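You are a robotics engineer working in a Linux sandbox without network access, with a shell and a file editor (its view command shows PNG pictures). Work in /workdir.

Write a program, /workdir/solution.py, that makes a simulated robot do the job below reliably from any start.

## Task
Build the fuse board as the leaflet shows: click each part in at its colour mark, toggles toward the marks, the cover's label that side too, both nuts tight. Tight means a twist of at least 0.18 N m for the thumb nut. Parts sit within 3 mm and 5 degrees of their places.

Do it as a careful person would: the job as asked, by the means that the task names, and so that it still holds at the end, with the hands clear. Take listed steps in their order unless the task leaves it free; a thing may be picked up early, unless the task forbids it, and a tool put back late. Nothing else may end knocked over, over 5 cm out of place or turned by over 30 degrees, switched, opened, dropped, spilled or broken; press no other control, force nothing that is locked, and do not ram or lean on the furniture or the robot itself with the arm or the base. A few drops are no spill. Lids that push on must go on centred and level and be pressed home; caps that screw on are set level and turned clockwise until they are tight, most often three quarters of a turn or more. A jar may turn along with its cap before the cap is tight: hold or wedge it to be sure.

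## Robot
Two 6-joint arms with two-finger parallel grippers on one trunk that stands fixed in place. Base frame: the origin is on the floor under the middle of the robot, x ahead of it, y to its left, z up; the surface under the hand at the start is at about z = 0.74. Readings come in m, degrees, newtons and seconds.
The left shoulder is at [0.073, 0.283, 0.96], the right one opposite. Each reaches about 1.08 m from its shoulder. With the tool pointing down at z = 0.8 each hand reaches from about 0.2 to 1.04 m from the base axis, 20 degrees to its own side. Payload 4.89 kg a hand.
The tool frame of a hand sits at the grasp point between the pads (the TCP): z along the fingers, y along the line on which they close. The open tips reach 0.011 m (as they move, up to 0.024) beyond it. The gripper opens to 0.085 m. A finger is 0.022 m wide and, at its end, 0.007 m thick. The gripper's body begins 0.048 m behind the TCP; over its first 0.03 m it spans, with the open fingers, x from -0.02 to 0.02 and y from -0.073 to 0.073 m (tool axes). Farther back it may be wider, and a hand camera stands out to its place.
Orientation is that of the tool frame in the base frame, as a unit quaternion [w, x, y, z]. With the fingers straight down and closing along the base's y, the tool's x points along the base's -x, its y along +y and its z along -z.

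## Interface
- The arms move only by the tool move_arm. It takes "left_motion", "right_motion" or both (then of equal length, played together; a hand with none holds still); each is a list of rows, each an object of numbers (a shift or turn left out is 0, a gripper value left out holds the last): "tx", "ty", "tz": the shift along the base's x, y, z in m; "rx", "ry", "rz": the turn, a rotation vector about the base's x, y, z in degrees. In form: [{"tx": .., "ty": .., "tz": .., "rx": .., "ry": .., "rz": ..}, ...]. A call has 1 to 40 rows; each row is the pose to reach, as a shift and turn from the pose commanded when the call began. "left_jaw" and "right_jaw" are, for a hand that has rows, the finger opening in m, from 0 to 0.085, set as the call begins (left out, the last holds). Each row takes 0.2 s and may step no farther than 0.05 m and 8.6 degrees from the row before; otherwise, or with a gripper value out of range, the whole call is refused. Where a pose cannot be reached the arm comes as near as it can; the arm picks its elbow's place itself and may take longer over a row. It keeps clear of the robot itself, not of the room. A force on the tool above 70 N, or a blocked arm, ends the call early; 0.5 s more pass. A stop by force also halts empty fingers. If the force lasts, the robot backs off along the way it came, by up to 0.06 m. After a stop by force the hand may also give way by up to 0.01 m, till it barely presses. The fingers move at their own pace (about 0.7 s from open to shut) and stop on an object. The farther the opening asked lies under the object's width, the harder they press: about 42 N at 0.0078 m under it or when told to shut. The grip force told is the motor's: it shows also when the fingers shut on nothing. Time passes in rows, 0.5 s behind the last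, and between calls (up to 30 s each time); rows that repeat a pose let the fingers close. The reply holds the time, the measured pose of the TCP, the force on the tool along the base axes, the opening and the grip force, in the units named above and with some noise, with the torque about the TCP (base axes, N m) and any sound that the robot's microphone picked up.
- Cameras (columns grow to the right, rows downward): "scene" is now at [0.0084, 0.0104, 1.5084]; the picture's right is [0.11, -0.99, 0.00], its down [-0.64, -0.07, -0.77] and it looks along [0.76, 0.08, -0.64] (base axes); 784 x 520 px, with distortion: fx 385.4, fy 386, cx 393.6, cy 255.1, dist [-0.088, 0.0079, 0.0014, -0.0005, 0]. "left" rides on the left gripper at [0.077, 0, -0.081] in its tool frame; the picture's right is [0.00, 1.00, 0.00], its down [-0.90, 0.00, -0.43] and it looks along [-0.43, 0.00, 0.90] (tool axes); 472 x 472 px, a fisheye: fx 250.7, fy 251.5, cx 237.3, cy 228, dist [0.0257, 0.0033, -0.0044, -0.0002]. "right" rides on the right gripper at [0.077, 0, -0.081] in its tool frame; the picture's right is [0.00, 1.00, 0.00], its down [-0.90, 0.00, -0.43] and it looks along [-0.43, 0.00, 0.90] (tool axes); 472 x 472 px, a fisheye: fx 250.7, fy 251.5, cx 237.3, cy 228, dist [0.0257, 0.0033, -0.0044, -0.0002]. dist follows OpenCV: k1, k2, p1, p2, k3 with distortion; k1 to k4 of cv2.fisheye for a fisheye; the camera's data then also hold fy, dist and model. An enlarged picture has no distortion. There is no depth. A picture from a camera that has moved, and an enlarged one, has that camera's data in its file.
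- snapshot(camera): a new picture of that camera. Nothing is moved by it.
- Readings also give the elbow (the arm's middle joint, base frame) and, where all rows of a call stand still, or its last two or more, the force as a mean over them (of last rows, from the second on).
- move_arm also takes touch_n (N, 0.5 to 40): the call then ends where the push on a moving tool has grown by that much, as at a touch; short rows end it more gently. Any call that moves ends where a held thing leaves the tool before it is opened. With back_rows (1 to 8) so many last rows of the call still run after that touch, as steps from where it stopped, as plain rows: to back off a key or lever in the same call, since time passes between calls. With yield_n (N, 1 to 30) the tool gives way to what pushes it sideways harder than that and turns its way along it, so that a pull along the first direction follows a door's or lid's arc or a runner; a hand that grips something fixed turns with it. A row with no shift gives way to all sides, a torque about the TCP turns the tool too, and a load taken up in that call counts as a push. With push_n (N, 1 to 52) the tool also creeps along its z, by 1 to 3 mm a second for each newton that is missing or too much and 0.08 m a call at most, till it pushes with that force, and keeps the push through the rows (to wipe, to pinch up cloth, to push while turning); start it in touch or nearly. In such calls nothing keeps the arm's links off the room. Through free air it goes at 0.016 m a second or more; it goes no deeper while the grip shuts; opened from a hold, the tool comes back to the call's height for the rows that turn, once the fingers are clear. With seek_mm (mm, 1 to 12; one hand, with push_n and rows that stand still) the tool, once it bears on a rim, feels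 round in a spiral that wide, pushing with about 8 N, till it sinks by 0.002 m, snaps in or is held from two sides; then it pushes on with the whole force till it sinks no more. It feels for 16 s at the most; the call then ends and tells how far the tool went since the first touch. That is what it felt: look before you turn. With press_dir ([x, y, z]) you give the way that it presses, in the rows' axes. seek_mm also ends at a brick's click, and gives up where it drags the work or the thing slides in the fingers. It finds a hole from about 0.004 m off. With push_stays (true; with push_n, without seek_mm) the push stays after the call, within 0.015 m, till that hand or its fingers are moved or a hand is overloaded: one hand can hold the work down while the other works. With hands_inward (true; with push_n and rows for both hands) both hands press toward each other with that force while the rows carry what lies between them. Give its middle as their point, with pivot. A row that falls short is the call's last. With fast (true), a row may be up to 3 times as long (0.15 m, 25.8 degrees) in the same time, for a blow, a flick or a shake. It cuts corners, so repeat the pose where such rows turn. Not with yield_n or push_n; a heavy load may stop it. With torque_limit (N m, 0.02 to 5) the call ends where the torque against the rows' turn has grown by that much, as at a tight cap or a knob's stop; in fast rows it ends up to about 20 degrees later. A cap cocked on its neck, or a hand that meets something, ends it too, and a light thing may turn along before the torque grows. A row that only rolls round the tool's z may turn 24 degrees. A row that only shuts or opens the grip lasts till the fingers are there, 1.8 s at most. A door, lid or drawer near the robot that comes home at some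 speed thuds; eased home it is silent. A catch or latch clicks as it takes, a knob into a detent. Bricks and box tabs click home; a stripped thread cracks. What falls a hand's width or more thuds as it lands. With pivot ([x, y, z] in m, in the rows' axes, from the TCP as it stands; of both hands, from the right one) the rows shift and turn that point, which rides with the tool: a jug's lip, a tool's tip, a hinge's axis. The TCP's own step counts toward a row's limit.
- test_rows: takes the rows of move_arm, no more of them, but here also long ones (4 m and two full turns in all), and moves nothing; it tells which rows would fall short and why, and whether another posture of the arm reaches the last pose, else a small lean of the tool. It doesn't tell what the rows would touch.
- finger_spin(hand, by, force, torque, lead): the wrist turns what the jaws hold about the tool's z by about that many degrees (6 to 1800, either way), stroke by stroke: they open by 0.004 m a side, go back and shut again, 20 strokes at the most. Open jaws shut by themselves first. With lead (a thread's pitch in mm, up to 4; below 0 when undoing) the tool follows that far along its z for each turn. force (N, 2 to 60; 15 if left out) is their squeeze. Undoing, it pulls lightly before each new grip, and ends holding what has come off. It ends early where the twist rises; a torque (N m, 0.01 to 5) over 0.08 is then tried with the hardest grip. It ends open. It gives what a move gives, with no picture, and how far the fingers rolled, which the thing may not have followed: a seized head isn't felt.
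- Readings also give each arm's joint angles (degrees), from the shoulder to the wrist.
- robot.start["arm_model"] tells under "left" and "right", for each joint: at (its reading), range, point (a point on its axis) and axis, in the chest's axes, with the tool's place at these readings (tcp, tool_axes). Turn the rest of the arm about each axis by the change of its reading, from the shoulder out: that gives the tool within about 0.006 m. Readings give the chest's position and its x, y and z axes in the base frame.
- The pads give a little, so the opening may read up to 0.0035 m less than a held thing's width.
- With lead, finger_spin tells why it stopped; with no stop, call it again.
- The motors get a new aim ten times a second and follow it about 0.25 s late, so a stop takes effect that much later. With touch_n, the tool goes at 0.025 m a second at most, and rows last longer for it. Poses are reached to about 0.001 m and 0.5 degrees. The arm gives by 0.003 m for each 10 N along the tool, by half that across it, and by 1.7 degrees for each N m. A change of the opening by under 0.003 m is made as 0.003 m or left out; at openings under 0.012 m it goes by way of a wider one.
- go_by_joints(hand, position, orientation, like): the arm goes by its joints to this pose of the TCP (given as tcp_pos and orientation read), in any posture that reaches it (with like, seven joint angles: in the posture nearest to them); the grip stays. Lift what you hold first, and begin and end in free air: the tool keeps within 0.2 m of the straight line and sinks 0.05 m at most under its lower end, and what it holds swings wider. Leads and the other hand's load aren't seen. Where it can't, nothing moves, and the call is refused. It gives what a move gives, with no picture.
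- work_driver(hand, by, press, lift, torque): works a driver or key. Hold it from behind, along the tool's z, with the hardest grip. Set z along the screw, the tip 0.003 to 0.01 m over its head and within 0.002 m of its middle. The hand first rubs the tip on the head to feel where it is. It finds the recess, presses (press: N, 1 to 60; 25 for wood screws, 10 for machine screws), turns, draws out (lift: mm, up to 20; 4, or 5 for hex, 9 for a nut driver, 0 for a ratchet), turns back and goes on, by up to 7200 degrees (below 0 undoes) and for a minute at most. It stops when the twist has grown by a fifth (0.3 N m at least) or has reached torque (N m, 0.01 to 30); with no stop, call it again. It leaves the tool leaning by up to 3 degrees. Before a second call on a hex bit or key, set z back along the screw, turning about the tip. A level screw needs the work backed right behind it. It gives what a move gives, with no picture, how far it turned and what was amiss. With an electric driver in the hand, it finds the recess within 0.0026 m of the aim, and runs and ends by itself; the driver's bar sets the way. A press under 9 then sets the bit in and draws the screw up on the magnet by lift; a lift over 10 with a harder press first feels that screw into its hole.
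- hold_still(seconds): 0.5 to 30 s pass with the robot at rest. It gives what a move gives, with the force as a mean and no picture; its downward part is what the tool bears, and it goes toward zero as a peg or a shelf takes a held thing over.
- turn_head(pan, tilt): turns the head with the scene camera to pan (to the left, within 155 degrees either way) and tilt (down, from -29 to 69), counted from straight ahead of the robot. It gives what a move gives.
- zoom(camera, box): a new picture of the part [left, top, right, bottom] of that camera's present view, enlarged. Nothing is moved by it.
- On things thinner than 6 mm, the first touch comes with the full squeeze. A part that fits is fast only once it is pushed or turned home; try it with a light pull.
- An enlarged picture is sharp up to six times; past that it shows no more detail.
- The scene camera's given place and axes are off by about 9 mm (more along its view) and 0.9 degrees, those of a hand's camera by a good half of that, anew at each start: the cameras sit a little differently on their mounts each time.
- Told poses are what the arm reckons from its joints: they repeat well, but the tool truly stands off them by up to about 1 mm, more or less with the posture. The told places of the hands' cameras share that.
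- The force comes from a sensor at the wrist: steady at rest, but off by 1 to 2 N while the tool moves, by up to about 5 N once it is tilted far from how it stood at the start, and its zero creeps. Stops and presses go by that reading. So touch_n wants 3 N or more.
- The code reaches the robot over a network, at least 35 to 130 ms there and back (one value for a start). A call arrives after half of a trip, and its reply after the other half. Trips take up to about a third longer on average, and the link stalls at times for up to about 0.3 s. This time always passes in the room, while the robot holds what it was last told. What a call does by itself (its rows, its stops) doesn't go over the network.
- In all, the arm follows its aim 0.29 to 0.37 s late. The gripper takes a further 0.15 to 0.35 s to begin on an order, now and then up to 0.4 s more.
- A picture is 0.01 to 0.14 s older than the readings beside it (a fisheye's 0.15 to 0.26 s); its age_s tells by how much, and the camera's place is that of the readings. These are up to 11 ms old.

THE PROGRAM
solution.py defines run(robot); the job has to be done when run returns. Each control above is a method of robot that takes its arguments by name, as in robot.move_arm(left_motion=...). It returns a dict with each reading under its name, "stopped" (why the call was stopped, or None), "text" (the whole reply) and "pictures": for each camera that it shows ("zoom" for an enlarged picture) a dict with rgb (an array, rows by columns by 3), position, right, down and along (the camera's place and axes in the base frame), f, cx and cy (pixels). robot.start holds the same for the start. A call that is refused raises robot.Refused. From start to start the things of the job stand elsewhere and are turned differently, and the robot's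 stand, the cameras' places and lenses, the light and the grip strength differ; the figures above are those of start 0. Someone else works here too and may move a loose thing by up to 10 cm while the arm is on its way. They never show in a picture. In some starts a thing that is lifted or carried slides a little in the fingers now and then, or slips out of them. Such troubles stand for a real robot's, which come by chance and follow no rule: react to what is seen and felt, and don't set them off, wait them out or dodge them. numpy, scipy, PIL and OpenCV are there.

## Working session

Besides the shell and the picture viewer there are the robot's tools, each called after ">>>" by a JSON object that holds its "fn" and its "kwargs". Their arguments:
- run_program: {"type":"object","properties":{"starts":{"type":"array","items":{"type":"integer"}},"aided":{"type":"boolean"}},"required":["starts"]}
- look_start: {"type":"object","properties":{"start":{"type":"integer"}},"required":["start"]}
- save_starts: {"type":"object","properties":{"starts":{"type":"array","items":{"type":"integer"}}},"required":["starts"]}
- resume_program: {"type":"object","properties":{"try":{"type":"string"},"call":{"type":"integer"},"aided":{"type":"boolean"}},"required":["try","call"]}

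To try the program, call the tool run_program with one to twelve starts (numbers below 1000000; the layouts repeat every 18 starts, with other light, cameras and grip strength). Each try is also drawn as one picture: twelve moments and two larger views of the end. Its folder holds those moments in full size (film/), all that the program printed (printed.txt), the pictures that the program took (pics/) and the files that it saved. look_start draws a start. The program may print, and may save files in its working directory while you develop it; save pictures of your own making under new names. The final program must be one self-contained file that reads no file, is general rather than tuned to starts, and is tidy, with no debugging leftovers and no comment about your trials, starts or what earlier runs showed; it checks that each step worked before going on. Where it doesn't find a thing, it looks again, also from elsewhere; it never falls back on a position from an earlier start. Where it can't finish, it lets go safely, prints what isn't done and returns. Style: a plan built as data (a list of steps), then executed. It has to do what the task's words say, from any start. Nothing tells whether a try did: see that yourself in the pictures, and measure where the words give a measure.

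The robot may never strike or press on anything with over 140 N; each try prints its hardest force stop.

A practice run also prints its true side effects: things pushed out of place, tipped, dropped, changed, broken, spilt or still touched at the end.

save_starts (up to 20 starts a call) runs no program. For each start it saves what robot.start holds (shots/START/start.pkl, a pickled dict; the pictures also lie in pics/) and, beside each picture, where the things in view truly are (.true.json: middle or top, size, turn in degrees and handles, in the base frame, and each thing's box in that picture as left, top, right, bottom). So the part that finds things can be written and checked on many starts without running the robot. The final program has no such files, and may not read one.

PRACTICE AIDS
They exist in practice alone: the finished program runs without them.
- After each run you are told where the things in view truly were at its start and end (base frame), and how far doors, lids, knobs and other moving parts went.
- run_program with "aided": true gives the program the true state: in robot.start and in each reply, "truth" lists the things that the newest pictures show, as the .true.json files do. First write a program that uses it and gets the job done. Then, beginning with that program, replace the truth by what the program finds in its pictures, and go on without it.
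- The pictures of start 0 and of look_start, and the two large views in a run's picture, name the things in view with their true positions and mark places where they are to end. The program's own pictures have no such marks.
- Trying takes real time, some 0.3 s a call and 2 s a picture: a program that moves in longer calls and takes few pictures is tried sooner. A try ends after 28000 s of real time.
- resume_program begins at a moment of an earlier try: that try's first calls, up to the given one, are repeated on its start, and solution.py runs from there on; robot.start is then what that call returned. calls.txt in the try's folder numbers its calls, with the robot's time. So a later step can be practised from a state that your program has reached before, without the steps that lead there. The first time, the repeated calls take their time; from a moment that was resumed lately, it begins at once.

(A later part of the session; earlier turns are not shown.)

```bash
cd /workdir && cat src/60_grips.py src/70_bench.py src/80_job.py
```

```text
# ---------------------------------------------------------------- choosing grips and stops on the way

JAW_ROOM = 0.011            # the jaws open this much wider than a part
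CRUISE = 0.095              # between places, nothing on the tool is lower than this over the table
STEEPEST = 60               # the most that the tool leans from straight down

# The tool at T in a part's frame, closing on `width`, may be shifted by any of `offsets`. For each,
# `contact` is the middle of the pads' patch on the part and `cost` grows as that patch shrinks.
Grip = namedtuple("Grip", "T width offsets contact cost")


@functools.lru_cache(None)
def grips_of(kind):
    grips = []
    for rank, (axis, span) in enumerate(kind.zones):
        zone = Boxes.from_mm([span])
        centre, half = zone.centre[0], zone.half[0]
        width, (u, v) = 2 * half @ axis, np.eye(3)[axis == 0]
        steps = np.linspace(-1, 1, 29)[1::2]
        face = (steps[:, None, None] * (half @ u) * u + steps[:, None] * (half @ v) * v).reshape(-1, 3)
        for angle in np.radians(np.arange(0, 360, 5)):
            along = np.cos(angle) * u + np.sin(angle) * v
            side = np.cross(axis, along)
            s, d = face @ side, face @ along
            sides = np.arange(-9, 10) * 1.5 * MM
            depths = np.arange(d.min() + 0.005, min(d.max() + 0.008, d.min() + 0.04), MM)
            tips = np.stack(np.meshgrid(sides, depths), 2).reshape(-1, 2)
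            covered = (abs(s - tips[:, :1]) < 0.011) & (d < tips[:, 1:]) & (d > tips[:, 1:] - 0.0375)
            area = covered.mean(1) * 4 * (half @ u) * (half @ v)
            contact = centre + covered @ face / np.maximum(covered.sum(1), 1)[:, None]
            offsets = tips @ np.array([side, along])
            for sign in (1, -1):
                T = pose(centre - tip_reach(width) * along, np.array([sign * side, sign * axis, along]).T)
                free = gripper_boxes(width + 0.004).at(T).gaps(kind.shape.solid, offsets, most=0.002) > 0.0015
                good = free & (area > 35e-6)
                if good.any():
                    cost = 120e-6 / area[good] + abs(tips[good, 0]) / 0.03 + 0.8 * rank
                    grips.append(Grip(T, width, offsets[good], contact[good], cost))
    return grips


class Place:
    """A pose of a part, with the cost of holding it there in each grip. `leaning` is the usual lean of the tool."""

    def __init__(self, planner, T, leaning=50, steepest=STEEPEST):
        self.planner, self.T, self.leaning, self.known = planner, T, leaning, {}
        down = -np.array([grip.T[:3, 2] for grip in planner.grips]) @ np.array([(T @ a)[2, :3] for a in planner.kind.alike]).T
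        self.lean = np.degrees(np.arccos(np.clip(down, -1, 1)))
        self.usable = self.lean < steepest + 1

    def costs(self, hand, k):
        """For each offset of grip k: the least cost, and the turn among those alike that gives it."""
        if (hand, k) not in self.known:
            kind = self.planner.kind
            costs = np.full((len(kind.alike), len(self.planner.grips[k].offsets)), np.inf)
            for a in np.nonzero(self.usable[k])[0]:
                costs[a] = (self.planner.holding_costs(hand, self.planner.grips[k], self.T @ kind.alike[a])
                            + (self.lean[k, a] / self.leaning) ** 2)
            self.known[hand, k] = costs.min(0), costs.argmin(0)
        return self.known[hand, k]


# A hand takes a part (read as being at `source`) with the tool at `grip` in its frame, and sets it at `target`.
Carry = namedtuple("Carry", "cost hand grip width source target final")


class Planner:
    """Finds how a part gets to its seat: at once, or set down and gripped anew on the way."""

    def __init__(self, bench, kind, seat, steepest, without=None):
        self.bench, self.kind, self.grips = bench, kind, grips_of(kind)
        self.obstacles, self.board = bench.obstacles(without), bench.board_boxes().grown(1.5 * MM)
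        self.clutter = bench.clutter(without)
        self.seat = Place(self, seat, 18, steepest)
        self.routes = {}

    def holding_costs(self, hand, grip, T):
        """For each offset of the grip on the part at T: the cost, or inf where the hand cannot come down there."""
        tool, offsets = T @ grip.T, grip.offsets @ T[:3, :3].T
        arm, barred = self.bench.rig.arms[hand], np.full(len(offsets), np.inf)
        shut, wide = (gripper_boxes(min(grip.width + room, WIDEST)).at(tool) for room in (0, JAW_ROOM))
        height = shut.lowest() + offsets[:, 2] - self.bench.table.z
        if height.max() < 0.002:
            return barred
        middle = shift(*offsets[height >= 0.002].mean(0)) @ tool
        low, high = (arm.joints(raised(middle, by)) for by in (-0.003, CRUISE + 0.01))
        if low is None or high is None or abs(low - high).max() > 60:
            return barred
        if not Boxes.join([arm.links(low), arm.links(high)]).clears(self.bench.table.room):
            return barred
        room, free = (Boxes.join([shut, wide]).gaps(boxes, offsets, CRUISE, most)
                      for boxes, most in ((self.clutter, 0.006), (self.board, MM)))
        lever = np.linalg.norm((apply(T, grip.contact) - apply(T, self.kind.shape.middle))[:, :2], axis=1)
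        strain = (max(0, 40 - low[2]) / 25) ** 2 + (max(0, abs(low[5]) - 120) / 60) ** 2 + (hand == "left") * 0.05
        cost = lever / 0.02 + (1 - room / 0.006) + strain
        return np.where((height >= 0.002) & (room > 0) & (free > 0), cost, np.inf)

    def carry(self, source, target):
        """The cheapest single carry between two places, or None."""
        best = None
        shared = np.nonzero(source.usable.any(1) & target.usable.any(1))[0]
        floor = [self.grips[k].cost.min() + sum((p.lean[k].min() / p.leaning) ** 2 for p in (source, target)) for k in shared]
        for least, k in sorted(zip(floor, shared)):
            for hand in HANDS if best is None or least + 0.5 < best.cost else ():
                grip, (taking, a) = self.grips[k], source.costs(hand, k)
                if np.isfinite(taking).any():
                    setting, b = target.costs(hand, k)
                    costs = grip.cost + taking + setting
                    n = costs.argmin()
                    if costs[n] < (best.cost if best else np.inf):
                        best = Carry(costs[n], hand, shift(*grip.offsets[n]) @ grip.T, grip.width,
                                     source.T @ self.kind.alike[a[n]], target.T @ self.kind.alike[b[n]], target is self.seat)
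        return best

    def stops(self):
        """Places on the table where the part may be set down, upright or on its side; the handiest first."""
        stops = []
        for point in self.bench.free_spots(self.kind.shape.radius, self.obstacles):
            for rest in self.kind.rests[:3]:
                for angle in (0, 180, 90, 270, 45, 135, 225, 315)[::2 if len(self.kind.alike) > 1 else 1]:
                    T = shift(*point) @ turn(Z, angle) @ rest
                    if self.kind.shape.hull.at(T).grown(0.005).clears(self.obstacles, CRUISE):
                        stops.append(Place(self, T))
        return stops

    def route(self, place, carries, enough=10):
        """The first carry of a cheap way to the seat in so many carries (with the cost of all), or None."""
        if (place, carries) not in self.routes:
            found = [self.carry(place, self.seat)] if carries == 1 else []
            for stop in self.stops if carries > 1 else ():
                onward = stop is not place and self.route(stop, carries - 1, 1)
                first = onward and self.carry(place, stop)
                if first:
                    found.append(first._replace(cost=first.cost + onward.cost))
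                    if len(found) == enough:
                        break
            self.routes[place, carries] = min(filter(None, found), key=lambda c: c.cost, default=None)
        return self.routes[place, carries]

    def next_carry(self, T):
        place = Place(self, T)
        if any(np.isfinite(place.costs(hand, k)[0]).any() for k in np.nonzero(place.usable.any(1))[0] for hand in HANDS):
            for carries in (1, 2, 3, 4):
                if self.route(place, carries):
                    return self.route(place, carries)
        return None


# ---------------------------------------------------------------- what is known of the bench, and how it is learnt

TABLE_HEIGHT = 0.74
PARKED = {"right": shift(0.45, -0.36, 1.27) @ DOWN, "left": shift(0.45, 0.36, 1.27) @ DOWN}
ON_BOARD = np.array([0.002, 0.002, 0.0005, 0.002, 0.002, 0.003])


def looking_at(point, distance, axes):
    """The tool's pose, turned as `axes`, from which its camera looks at a point."""
    return shift(*(point - apply(axes @ HAND_CAMERA, distance * Z))) @ axes


class Bench:
    """The table, the board, the loose parts and those in place.

    Each arm reckons a little differently, so `board` holds the board's pose for each camera.
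    """

    def __init__(self, rig, kinds):
        self.rig, self.wanted = rig, list(kinds)
        self.table, self.board, self.loose, self.fitted = None, {}, [], []

    def board_boxes(self, camera="scene"):
        return Boxes.join([BOARD.solid] + [t.kind.shape.solid.at(t.T) for t in self.fitted]).at(self.board[camera])

    def clutter(self, without=None):
        return Boxes.join([self.table.room.grown(0.012)] + [t.boxes.grown(0.004) for t in self.loose if t is not without])

    def obstacles(self, without=None):
        return Boxes.join([self.clutter(without), self.board_boxes().grown(MM)] if self.board else [])

    def blinds(self, without=None, camera="scene"):
        return Boxes.join([self.table.leaflet, self.board_boxes(camera)] + [t.boxes for t in self.loose if t is not without])

    def free_spots(self, radius, obstacles):
        """Points on the table with room round them, well apart; the open ones near the board first."""
        steps = [np.arange(0.03 + radius - half, half - radius - 0.03, 0.015) for half in self.table.half]
        points = apply(self.table.T, [(x, y, 0) for x in steps[0] for y in steps[1]])
        room = obstacles.distances(points + 0.005 * Z).min(0) - radius
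        handy = self.board["scene"][:3, 3] * (0, 1, 1) + 0.62 * X
        cost = np.linalg.norm((points - handy) * (1.5, 1, 0), axis=1) - 5 * np.minimum(room, 0.06)
        spots = []
        for k in np.argsort(cost):
            if room[k] > 0 and len(spots) < 10 and all(np.linalg.norm(points[k] - spot) > 0.07 for spot in spots):
                spots.append(points[k])
        return spots

    # ------------------------------------------------------------ getting about

    def carried(self, hand, load=None):
        return Boxes.join([gripper_boxes(self.rig.opening(hand))] + ([] if load is None else [load]))

    def can_be_at(self, hand, T):
        arm = self.rig.arms[hand]
        q = arm.joints(T)
        return q is not None and Boxes.join([self.carried(hand).at(T), arm.links(q)]).grown(0.01).clears(self.obstacles())

    def over(self, hand, T, load=None):
        """T, raised till all that rides with the tool is at the height for travel."""
        return raised(T, max(0, self.table.z + CRUISE - self.carried(hand, load).at(T).lowest()))

    def rise(self, hand, load=None):
        goal = self.over(hand, self.rig.tool(hand), load)
        if apart(goal, self.rig.tool(hand))[0] > 0.004:
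            self.rig.move(hand, [raised(self.rig.tool(hand), 0.004), goal], within=0.004, step=0.025, rest=0)

    def travel(self, hand, goal, load=None, **options):
        other = HANDS[hand == HANDS[0]]
        if goal is not PARKED[hand]:
            self.park(other)
        obstacles = Boxes.join([self.obstacles(), self.rig.body(other).grown(0.015)])
        path = self.rig.path(hand, goal, self.carried(hand, load), obstacles)
        if path is None and goal is not PARKED[hand]:
            self.park(hand, load)
            path = self.rig.path(hand, goal, self.carried(hand, load), obstacles)
        if path is None:
            raise Setback(f"no free way for the {hand} hand")
        self.rig.move(hand, path, **options)

    def park(self, hand, load=None):
        if apart(self.rig.tool(hand), PARKED[hand])[0] > 0.01:
            if self.table:
                self.rise(hand, load)
            self.travel(hand, PARKED[hand], load, within=0.005, rest=0)

    # ------------------------------------------------------------ learning the bench

    def learn(self):
        """Find the table and the board, calibrate the three cameras on the board, and find the parts."""
        rig, scene = self.rig, self.rig.cameras["scene"]
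        for hand in HANDS:
            self.park(hand)
        rig.turn_head(0, 45)
        wide = rig.look("scene")
        scene.white = guess_white(wide)
        self.table = Table(wide, TABLE_HEIGHT)
        view = self.overview()
        self.board["scene"] = seen = find_board(view, self.table)
        scene.white = board_white(view, seen)
        for hand in HANDS:
            self.board[hand] = self.calibrate_hand(hand)
        self.board["scene"] = between(*(self.board[hand] for hand in HANDS), 0.5)
        calibrate(BOARD, [(view, seen)], self.board["scene"], ON_BOARD / 10, noise=0.006)
        self.table = Table(wide, self.board["scene"][2, 3])
        self.survey()

    def overview(self):
        return self.rig.look("scene", np.r_[self.table.corners() - 0.02 * Z, self.table.corners() + 0.08 * Z], 0.0009)

    def viewpoints(self, hand, point, distance, count):
        """Some poses, as unlike each other as may be, from which the hand's camera can look at a point."""
        arm, poses = self.rig.arms[hand], []
        outward = np.cross(unit((point - arm.base) * (1, 1, 0)), Z)
        for lean, angle in itertools.product((10, 28, 0), range(-150, 151, 30)):
            T = self.over(hand, looking_at(point, distance, turn(outward, lean) @ turn(Z, angle) @ DOWN))
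            if (T @ HAND_CAMERA)[2, 2] < -0.7 and self.can_be_at(hand, T):
                poses.append(T)
        chosen = sorted(poses, key=lambda T: (T @ HAND_CAMERA)[2, 2])[:1]
        while len(chosen) < min(count, len(poses)):
            chosen.append(max(poses, key=lambda T: min(apart(T, U)[1] + 2 * np.degrees(np.linalg.norm(T[:3, 2] - U[:3, 2]))
                                                       for U in chosen)))
        return sorted(chosen, key=lambda T: arm.joints(T)[5])

    def calibrate_hand(self, hand):
        camera, rough, sightings = self.rig.cameras[hand], self.board["scene"], []
        for T in self.viewpoints(hand, rough[:3, 3], 0.25, 6):
            self.travel(hand, T)
            view = self.rig.look(hand, BOARD.hull.grown(0.02).at(rough).corners(), 0.0005)
            camera.white = guess_white(view) if camera.white is None else camera.white
            try:
                seen = find_board(view, self.table)
            except Setback:
                continue
            sightings.append((view, fit(BOARD, seen, [view], (2, 1.5, 1), ANYHOW).T))
        if len(sightings) < 3:
            raise Setback(f"the {hand} camera did not make out the board")
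        camera.white = np.median([board_white(view, T) for view, T in sightings], 0)
        level = shift(*sightings[0][1][:3, 3]) @ turn(Z, heading(sightings[0][1][:, 0]))
        found = calibrate(BOARD, sightings, level, ON_TABLE * (2, 2, 20, 0.5, 0.5, 1))
        if found.support < 0.5:
            raise Setback(f"the {hand} camera's views of the board disagree")
        return found.T

    def missing(self):
        kinds = list(self.wanted)
        for thing in self.loose:
            kinds.remove(thing.kind)
        return kinds

    def survey(self):
        """Find the loose parts anew, from ever more places till all are found."""
        self.loose = []
        for view, within in self.survey_views():
            self.loose += find_parts(view.behind(self.blinds()), self.table, self.missing(), within)
            if not self.missing():
                return

    def survey_views(self):
        """Views of the table from above, then from the head, then from above once more and closer."""
        for height, places in ((0.42, [(-0.08, y, 0) for y in (-0.42, -0.15, 0.12, 0.38)]),
                               (0.3, [(x, y, a) for y in (-0.55, -0.3, -0.1, 0.1, 0.3, 0.55) for x, a in ((-0.22, 90), (0.02, -90))])):
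            for x, y, angle in places:
                hand, point = HANDS[y > 0], apply(self.table.T, (x, y, 0))
                for lean in (0, 15, 30):
                    axes = turn(Y, -lean) @ turn(Z, angle) @ DOWN
                    T = shift(*(point + (height - 0.08) * -axes[:3, 2] - 0.077 * axes[:3, 0])) @ axes
                    if self.can_be_at(hand, T):
                        self.travel(hand, T)
                        reach = Boxes.from_mm([(-650, 650, -650, 650, 0, 0)]).corners() * height
                        yield self.rig.look(hand, point + reach, 0.0007), 0.7 * height
                        break
            for hand in HANDS:
                self.park(hand)
            yield self.overview(), np.inf

    def examine(self, hand, thing):
        """Measure where a loose part lies, with the camera of the hand that is over it."""
        shape = thing.kind.shape
        view = self.rig.look(hand, shape.hull.grown(0.02).at(thing.T).corners(), 0.0004).behind(self.blinds(thing, hand))
        guess = spot_finely(shape, thing.T, view, self.board[hand][2, 3], 0.015).T
        score, seen = judge(thing.kind, guess, view, (3, 1.8, 1.2, 0.8))
        if score < 0.55:
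            self.loose.remove(thing)
            raise Setback(f"the {thing.kind.name} is not where it was")
        thing.T = seen.T


# ---------------------------------------------------------------- the job

TOUCH = 5           # N: a hand that feels this much on its way down has met something

# A part in the hand: its pose in the tool's frame, the pose that the camera made out then, and the opening on it.
Load = namedtuple("Load", "hand kind T seems opening")


class Job:
    def __init__(self, robot, plan):
        self.rig = Rig(robot)
        self.bench = Bench(self.rig, [step.kind for step in plan])
        self.load = None

    def load_boxes(self):
        return self.load.kind.shape.solid.at(self.load.T) if self.load else None

    def choose(self, step):
        """A loose part for the step, and the next carry for it."""
        bench = self.bench
        for thing in sorted((t for t in bench.loose if t.kind is step.kind), key=lambda t: -round(t.T[2, 2])):
            carry = Planner(bench, step.kind, bench.board["scene"] @ step.seat, step.steepest, thing).next_carry(thing.T)
            if carry:
                return thing, carry
        raise Setback(f"no {step.kind.name} that can be gripped")

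    def take(self, step):
        """Pick up a part for the step; returns where it is to go."""
        rig, bench = self.rig, self.bench
        for _ in range(4):
            thing, carry = self.choose(step)
            hand, expected = carry.hand, thing.T
            bench.travel(hand, bench.over(hand, carry.source @ carry.grip),
                         **{hand + "_jaw": min(carry.width + JAW_ROOM, WIDEST)})
            bench.examine(hand, thing)
            distance, angle = min(apart(expected, thing.T @ alike) for alike in step.kind.alike)
            if distance < 0.004 and angle < 4:
                break
        else:
            raise Setback(f"the {step.kind.name} looks different each time")
        source = min((thing.T @ alike for alike in step.kind.alike), key=lambda T: apart(T, carry.source)[1])
        tool = source @ carry.grip
        rig.move(hand, [bench.over(hand, tool), raised(tool, 0.02)], touch_n=TOUCH)
        rig.move(hand, [tool], touch_n=TOUCH)
        rig.set_jaws(hand, carry.width - 0.012)
        if not -0.0045 < rig.opening(hand) - carry.width < 0.002:
            raise Setback(f"the fingers did not close on the {step.kind.name}")
        bench.loose.remove(thing)
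        offset = (inv(rig.tool(hand)) @ tool)[:3, 3] * (1, 0, 1)
        held = shift(*offset) @ inv(carry.grip)
        self.load = Load(hand, step.kind, held, held, rig.opening(hand))
        self.load = self.load._replace(seems=self.sight_load())
        bench.rise(hand, self.load_boxes())
        return carry

    def sight_load(self):
        """How the part seems to lie in the fingers."""
        hand, kind, _, seems, _ = self.load
        tool = self.rig.tool(hand)
        view = self.rig.look(hand, kind.shape.hull.grown(0.008).at(tool @ seems).corners(), 0.0004)
        found = fit(kind.shape, tool @ self.load.T, [view], (3, 1.8, 1.2, 0.8), IN_FINGERS, tool[:3, :3])
        return inv(tool) @ found.T

    def look_at_load(self):
        """Follow the part if it has slid in the fingers."""
        seems = self.sight_load()
        distance, angle = apart(seems, self.load.seems)
        if distance > 0.001 or angle > 2:
            self.load = self.load._replace(T=seems @ inv(self.load.seems) @ self.load.T, seems=seems)

    def set_down(self, target):
        rig, bench, hand = self.rig, self.bench, self.load.hand
        target = raised(target, bench.board[hand][2, 3] - bench.table.z)
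        bench.travel(hand, bench.over(hand, target @ inv(self.load.T), self.load_boxes()), self.load_boxes())
        self.look_at_load()
        tool = target @ inv(self.load.T)
        rig.move(hand, [bench.over(hand, tool, self.load_boxes()), raised(tool, 0.004)], touch_n=TOUCH)
        rig.follow(hand, [raised(tool, -0.0005)], step=0.001, touch_n=3)
        thing = Thing(self.load.kind, rig.tool(hand) @ self.load.T)
        rig.set_jaws(hand, self.load.opening + JAW_ROOM)
        self.load = None
        bench.loose.append(Thing(thing.kind, target))
        bench.rise(hand)


Step = namedtuple("Step", "kind seat steepest")


def seat(x, y, z):
    return shift(x * MM, y * MM, z * MM)


BY_COLOUR = {RED: MAIN_SWITCH, BLUE: TRIP_SWITCH, YELLOW: YELLOW_BREAKER, BLACK: BLACK_BREAKER, GREEN: GREEN_BREAKER}
PLAN = ([Step(NEUTRAL_BAR if colour == BLUE else EARTH_BAR, seat(x, POCKET_Y, FLOOR), 25) for x, colour in POCKET_MARKS]
        + [Step(BY_COLOUR[colour], seat(x, 0, RAIL_TOP - NOTCH), 25) for x, _, colour in RAIL_MARKS]
        + [Step(END_STOP, seat(x, 0, RAIL_TOP - NOTCH), 25) for x in STOP_MARKS]
        + [Step(COVER, seat(0, 0, 13.7), 20)]
        + [Step(NUT, seat(x, 0, 13.7 + COVER_TOP), 0) for x in (-STUD_X, STUD_X)])
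```

```bash
cd /workdir && cat dev.py solution.py t3.py t5.py mosaic.py; ls runs runs/010_start0 | head -80
```

```text
"""development helpers: logging wrapper, checkpoints"""
import sys; sys.path.insert(0,'/workdir')
import core, pickle, time, numpy as np, cv2, os
from core import *
np.set_printoptions(suppress=True,linewidth=200,precision=4)
class Logged:
    def __init__(s,robot): s.r=robot; s.start=robot.start; s.Refused=robot.Refused; s.n=0; s.truth={}; s.t0=time.time(); s.verbose=True; s.note(robot.start)
    def note(s,r):
        s.last_truth=r.get('truth') or getattr(s,'last_truth',[])
        for t in r.get('truth') or []: s.truth[t['name'],tuple(t['centre'])]=t
    def __getattr__(s,name):
        f=getattr(s.r,name)
        def g(**a):
            s.n+=1
            r=f(**a); s.note(r)
            if name not in('zoom','snapshot') and s.verbose:
                h='left' if 'left_motion' in a or a.get('hand')=='left' else 'right'
                rows=a.get(h+'_motion',[]); o={k:(round(float(v),4) if isinstance(v,float) else v) for k,v in a.items() if 'motion' not in k}
                extra={k:v for k,v in r.items() if not k.startswith(('left_','right_','chest','head','pictures','text','stopped','truth','left joints','right joints')) and k!='t'}
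                print(f"  #{s.n} t{r['t']:.1f} r{time.time()-s.t0:.0f} {name} {h} n{len(rows)} {o} p{np.array(r[h+'_tcp_pos'])} F{np.array(r[h+'_ft_force'])} M{np.array(r[h+'_moment'])} o{r[h+'_opening']} {r['stopped'] or ''} {extra or ''}")
            return r
        return g
def dpose(A,B):
    D=inv(A)@B; return np.round(np.r_[D[:3,3]*1e3,np.degrees(rotvec(D))],2)
def overlay(view,shape,T,span=.001,im=None):
    if im is None: im=view.rgb[...,::-1].astype(np.uint8).copy()
    m=match_edges(shape,T,view,span)
    for p in view.project(apply(T,shape.edges.point[m.sought])): cv2.circle(im,tuple(np.round(p).astype(int)),1,(255,0,255),-1)
    for p in m.pixel: cv2.circle(im,tuple(np.round(p).astype(int)),1,(0,255,255),-1)
    return im
def save(obj,rig,name):
    r=rig.robot; rig.robot=None; pickle.dump(obj,open(name,'wb')); rig.robot=r
def _kind(name): return next(k for k in KINDS if k.name==name)
Kind.__reduce__=lambda s:(_kind,(s.name,))
def versus(things,truth):
    o=[]
    for th in things:
        c=[t for t in truth if th.kind.name in t['name']]
        if c:
            t=min(c,key=lambda t:np.linalg.norm(th.middle-t['centre'])); o.append(f"{th.kind.name[:7]} {np.round((th.middle-t['centre'])*1e3).astype(int)}{np.round(th.T[2,:3]).astype(int)}")
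    return '; '.join(o)

def shrink(v):
    v=copy.copy(v); v.rgb=v.rgb.astype(np.float16); return v
def grow(v):
    v.rgb=v.rgb.astype(np.float32); return v
def hush(): print(('.'*0+' '*150+'\n')*20)

def describe(c):
    t0,t1=c.source@c.grip,c.target@c.grip
    L=lambda t:np.degrees(np.arccos(np.clip(-t[2,2],-1,1)))
    return f"{c.hand} cost{c.cost:.1f} w{c.width*1e3:.0f} lean {L(t0):.0f}->{L(t1):.0f} tcp{np.round(c.grip[:3,3]*1e3,1)} from {c.source[:2,3].round(3)} to {c.target[:2,3].round(3)} up{c.target[2,:3].round().astype(int)}{' F' if c.final else ''}"
LOG=dict(robot=None,pics=True)
def spy():
    """log every fit with overlay"""
    of=core.fit
    def f(shape,guess,views,spans,loose,axes=None):
        r=of(shape,guess,views,spans,loose,axes)
        who=sys._getframe(1).f_code.co_name
        if who=='judge': who=sys._getframe(2).f_code.co_name
        if who not in('<listcomp>','sightings_at','find_board','calibrate','calibrate_hand','<genexpr>','<module>'):
            n=LOG['robot'].n
            print(f"   fit {who} #{n} d{dpose(guess,r.T)} sup{r.support:.2f} n{r.count} col{np.round(colour_match(shape,r.T,views[0])[:2],2)} f{views[0].f:.0f}")
            name=f'f{n:04}_{who}'
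            while os.path.exists(name+'.jpg'): name+='_'
            cv2.imwrite(name+'.jpg',overlay(views[0],shape,r.T))
        return r
    core.fit=f
    oc=Job.choose
    def ch(s,step):
        t=time.process_time(); th,c=oc(s,step); print(f'PLAN {step.kind.name} {time.process_time()-t:.1f}s',describe(c)); return th,c
    Job.choose=ch
def begin(robot,ckpt=None):
    robot=Logged(robot); LOG['robot']=robot; spy()
    if ckpt:
        job,extra=pickle.load(open(ckpt,'rb')); job.rig.robot=robot; job.rig.state.update(robot.start); robot.n=extra['n']; robot.start=robot.start
        return robot,job,extra
    return robot,Job(robot,PLAN),{}
def ckpt(job,name=None,**extra):
    n=job.rig.robot.n; job.rig.state.pop('pictures',None); save((job,dict(extra,n=n)),job.rig,f'ck{n:04}.pkl'); print('CKPT',n,name or '')
import sys; sys.path.insert(0,'/workdir')
from dev import *
def probe(job,step,gap):
    rig,b,hand=job.rig,job.bench,job.load.hand
    tool=lambda: b.board[hand]@step.seat@job.alike@inv(job.load.T)
    b.travel(hand,b.over(hand,tool(),job.load_boxes()),job.load_boxes())
    job.look_at_load()
    rig.move(hand,[b.over(hand,tool(),job.load_boxes()),raised(tool(),gap)],touch_n=5)
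    job.look_at_load()
    v=rig.look(hand,BOARD.hull.at(b.board[hand]).corners(),0.0004).behind(Boxes.join([job.load_boxes().at(rig.tool(hand)).grown(MM)]+[t.kind.shape.solid.at(b.board[hand]@t.T) for t in b.fitted]))
    f=core.fit(BOARD,b.board[hand],[v],(2,1.2,.8),ON_BOARD); b.board[hand]=f.T
    rig.move(hand,[raised(tool(),gap)])
    ckpt(job,'above '+step.kind.name)
    goal=tool()
    for h in np.arange(gap-0.002,-0.03,-0.002):
        st=rig.follow(hand,[raised(rig.tool(hand),-0.002)],rest=2)
        print('     h %.1f'%(h*1e3),'part',dpose(b.board[hand]@step.seat@job.alike,rig.tool(hand)@job.load.T))
        if st or abs(rig.force(hand)[2])>40 or rig.state['heard']: break
    for k in range(14):
        rig.follow(hand,[raised(rig.tool(hand),0.002)],rest=2)
        if rig.force(hand)[2]<-4: break
    rig.follow(hand,[raised(rig.tool(hand),-0.002)],rest=2)
    job.look_at_load()
    rig.set_jaws(hand,job.load.opening+JAW_ROOM); job.load=None; b.rise(hand)
    b.fitted.append(Thing(step.kind,step.seat))
    rig.look(hand); print([t for t in rig.robot.last_truth if step.kind.name in t['name']])
def run(robot):
    robot,job,_=begin(robot)
    robot.verbose=False; job.bench.learn(); robot.verbose=True
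    print(versus(job.bench.loose,list(robot.truth.values()))); ckpt(job,'learnt')
    for step,gap in ((PLAN[3],0.008),(PLAN[4],0.008)):
        while True:
            c=job.take(step)
            if c.final: break
            job.set_down(c.target)
        job.alike=inv(job.bench.board['scene']@step.seat)@c.target
        probe(job,step,gap)
    ckpt(job); hush()
from dev import *
from mosaic import mosaic
import sys
for s in map(int,sys.argv[1:]):
    b,views=pickle.load(open(f'runs/008_start{s}/bench.pkl','rb')); views=[grow(v) for v in views]
    b.loose=[]; ims=[]; t0=time.time(); o=[]
    for v in views:
        if not b.missing(): break
        new=find_parts(v.behind(b.blinds()),b.table,b.missing()); b.loose+=new
        im=v.rgb[...,::-1].astype(np.uint8).copy()
        for th in new: overlay(v,th.kind.shape,th.T,.002,im)
        ims.append(im); o.append(len(new))
    print(s,o,'%.0fs'%(time.time()-t0),[k.name for k in b.missing()],versus(b.loose,b.truth))
    cv2.imwrite(f'v/hs{s}.png',mosaic(ims[:4],2,(800,800)))
from dev import *
import sys
def describe(c):
    t0,t1=c.source@c.grip,c.target@c.grip
    return f"{c.hand} cost{c.cost:.1f} w{c.width*1e3:.0f} lean {np.degrees(np.arccos(-t0[2,2])):.0f}->{np.degrees(np.arccos(-min(1,max(-1,t1[2,2])))):.0f} tcp{np.round(c.grip[:3,3]*1e3,1)} to {c.target[:2,3].round(2)} up{c.target[2,:3].round().astype(int)}{' F' if c.final else ''}"
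for s in map(int,sys.argv[1:]):
    b,views=pickle.load(open(f'runs/008_start{s}/bench.pkl','rb')); views=[grow(v) for v in views]
    b.loose=[]
    for v in views:
        if b.missing(): b.loose+=find_parts(v.behind(b.blinds()),b.table,b.missing())
    job=Job.__new__(Job); job.rig=b.rig; job.bench=b
    for step in PLAN:
        for n in range(5):
            t0=time.time()
            try: thing,c=job.choose(step)
            except Setback as e: print(e); break
            print(f"{step.kind.name[:9]:9} {time.time()-t0:.1f}s from{thing.middle[:2].round(2)}",describe(c))
            thing.T=c.target
            if c.final: b.loose.remove(thing); b.fitted.append(Thing(step.kind,step.seat)); break
import sys, cv2, numpy as np
def mosaic(ims, cols, size=None):
    ims=[cv2.imread(i) if isinstance(i,str) else i for i in ims]
    if size is None: size=(ims[0].shape[1], ims[0].shape[0])
    ims=[cv2.resize(i,size,interpolation=cv2.INTER_AREA if i.shape[1]>size[0] else cv2.INTER_CUBIC) for i in ims]
    while len(ims)%cols: ims.append(np.zeros_like(ims[0]))
    return np.vstack([np.hstack(ims[i:i+cols]) for i in range(0,len(ims),cols)])
if __name__=='__main__':
    out,cols,w=sys.argv[1],int(sys.argv[2]),int(sys.argv[3])
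    im=cv2.imread(sys.argv[4]); h=int(w*im.shape[0]/im.shape[1])
    cv2.imwrite(out,mosaic(sys.argv[4:],cols,(w,h)))
runs:
002_start0
003_start0
004_start0
005_start0
006_start10
006_start17
006_start3
006_start5
007_start0
007_start10
008_start0
008_start10
008_start13
008_start17
008_start5
008_start8
009_start0
010_start0

runs/010_start0:
calls.txt
ck0109.pkl
ck0150.pkl
ck0212.pkl
ck0236.pkl
f0111_examine.jpg
f0111_examine_.jpg
f0115_sight_load.jpg
f0119_sight_load.jpg
f0125_examine.jpg
f0125_examine_.jpg
f0129_sight_load.jpg
f0132_sight_load.jpg
f0138_examine.jpg
f0138_examine_.jpg
f0142_sight_load.jpg
f0145_sight_load.jpg
f0147_sight_load.jpg
f0149_probe.jpg
f0165_sight_load.jpg
f0171_examine.jpg
f0171_examine_.jpg
f0175_sight_load.jpg
f0178_sight_load.jpg
f0185_examine.jpg
f0185_examine_.jpg
f0189_sight_load.jpg
f0192_sight_load.jpg
f0198_examine.jpg
f0198_examine_.jpg
f0202_sight_load.jpg
f0205_sight_load.jpg
f0207_sight_load.jpg
f0211_probe.jpg
f0233_sight_load.jpg
film
film.png
pics
printed.txt
solution.py
```

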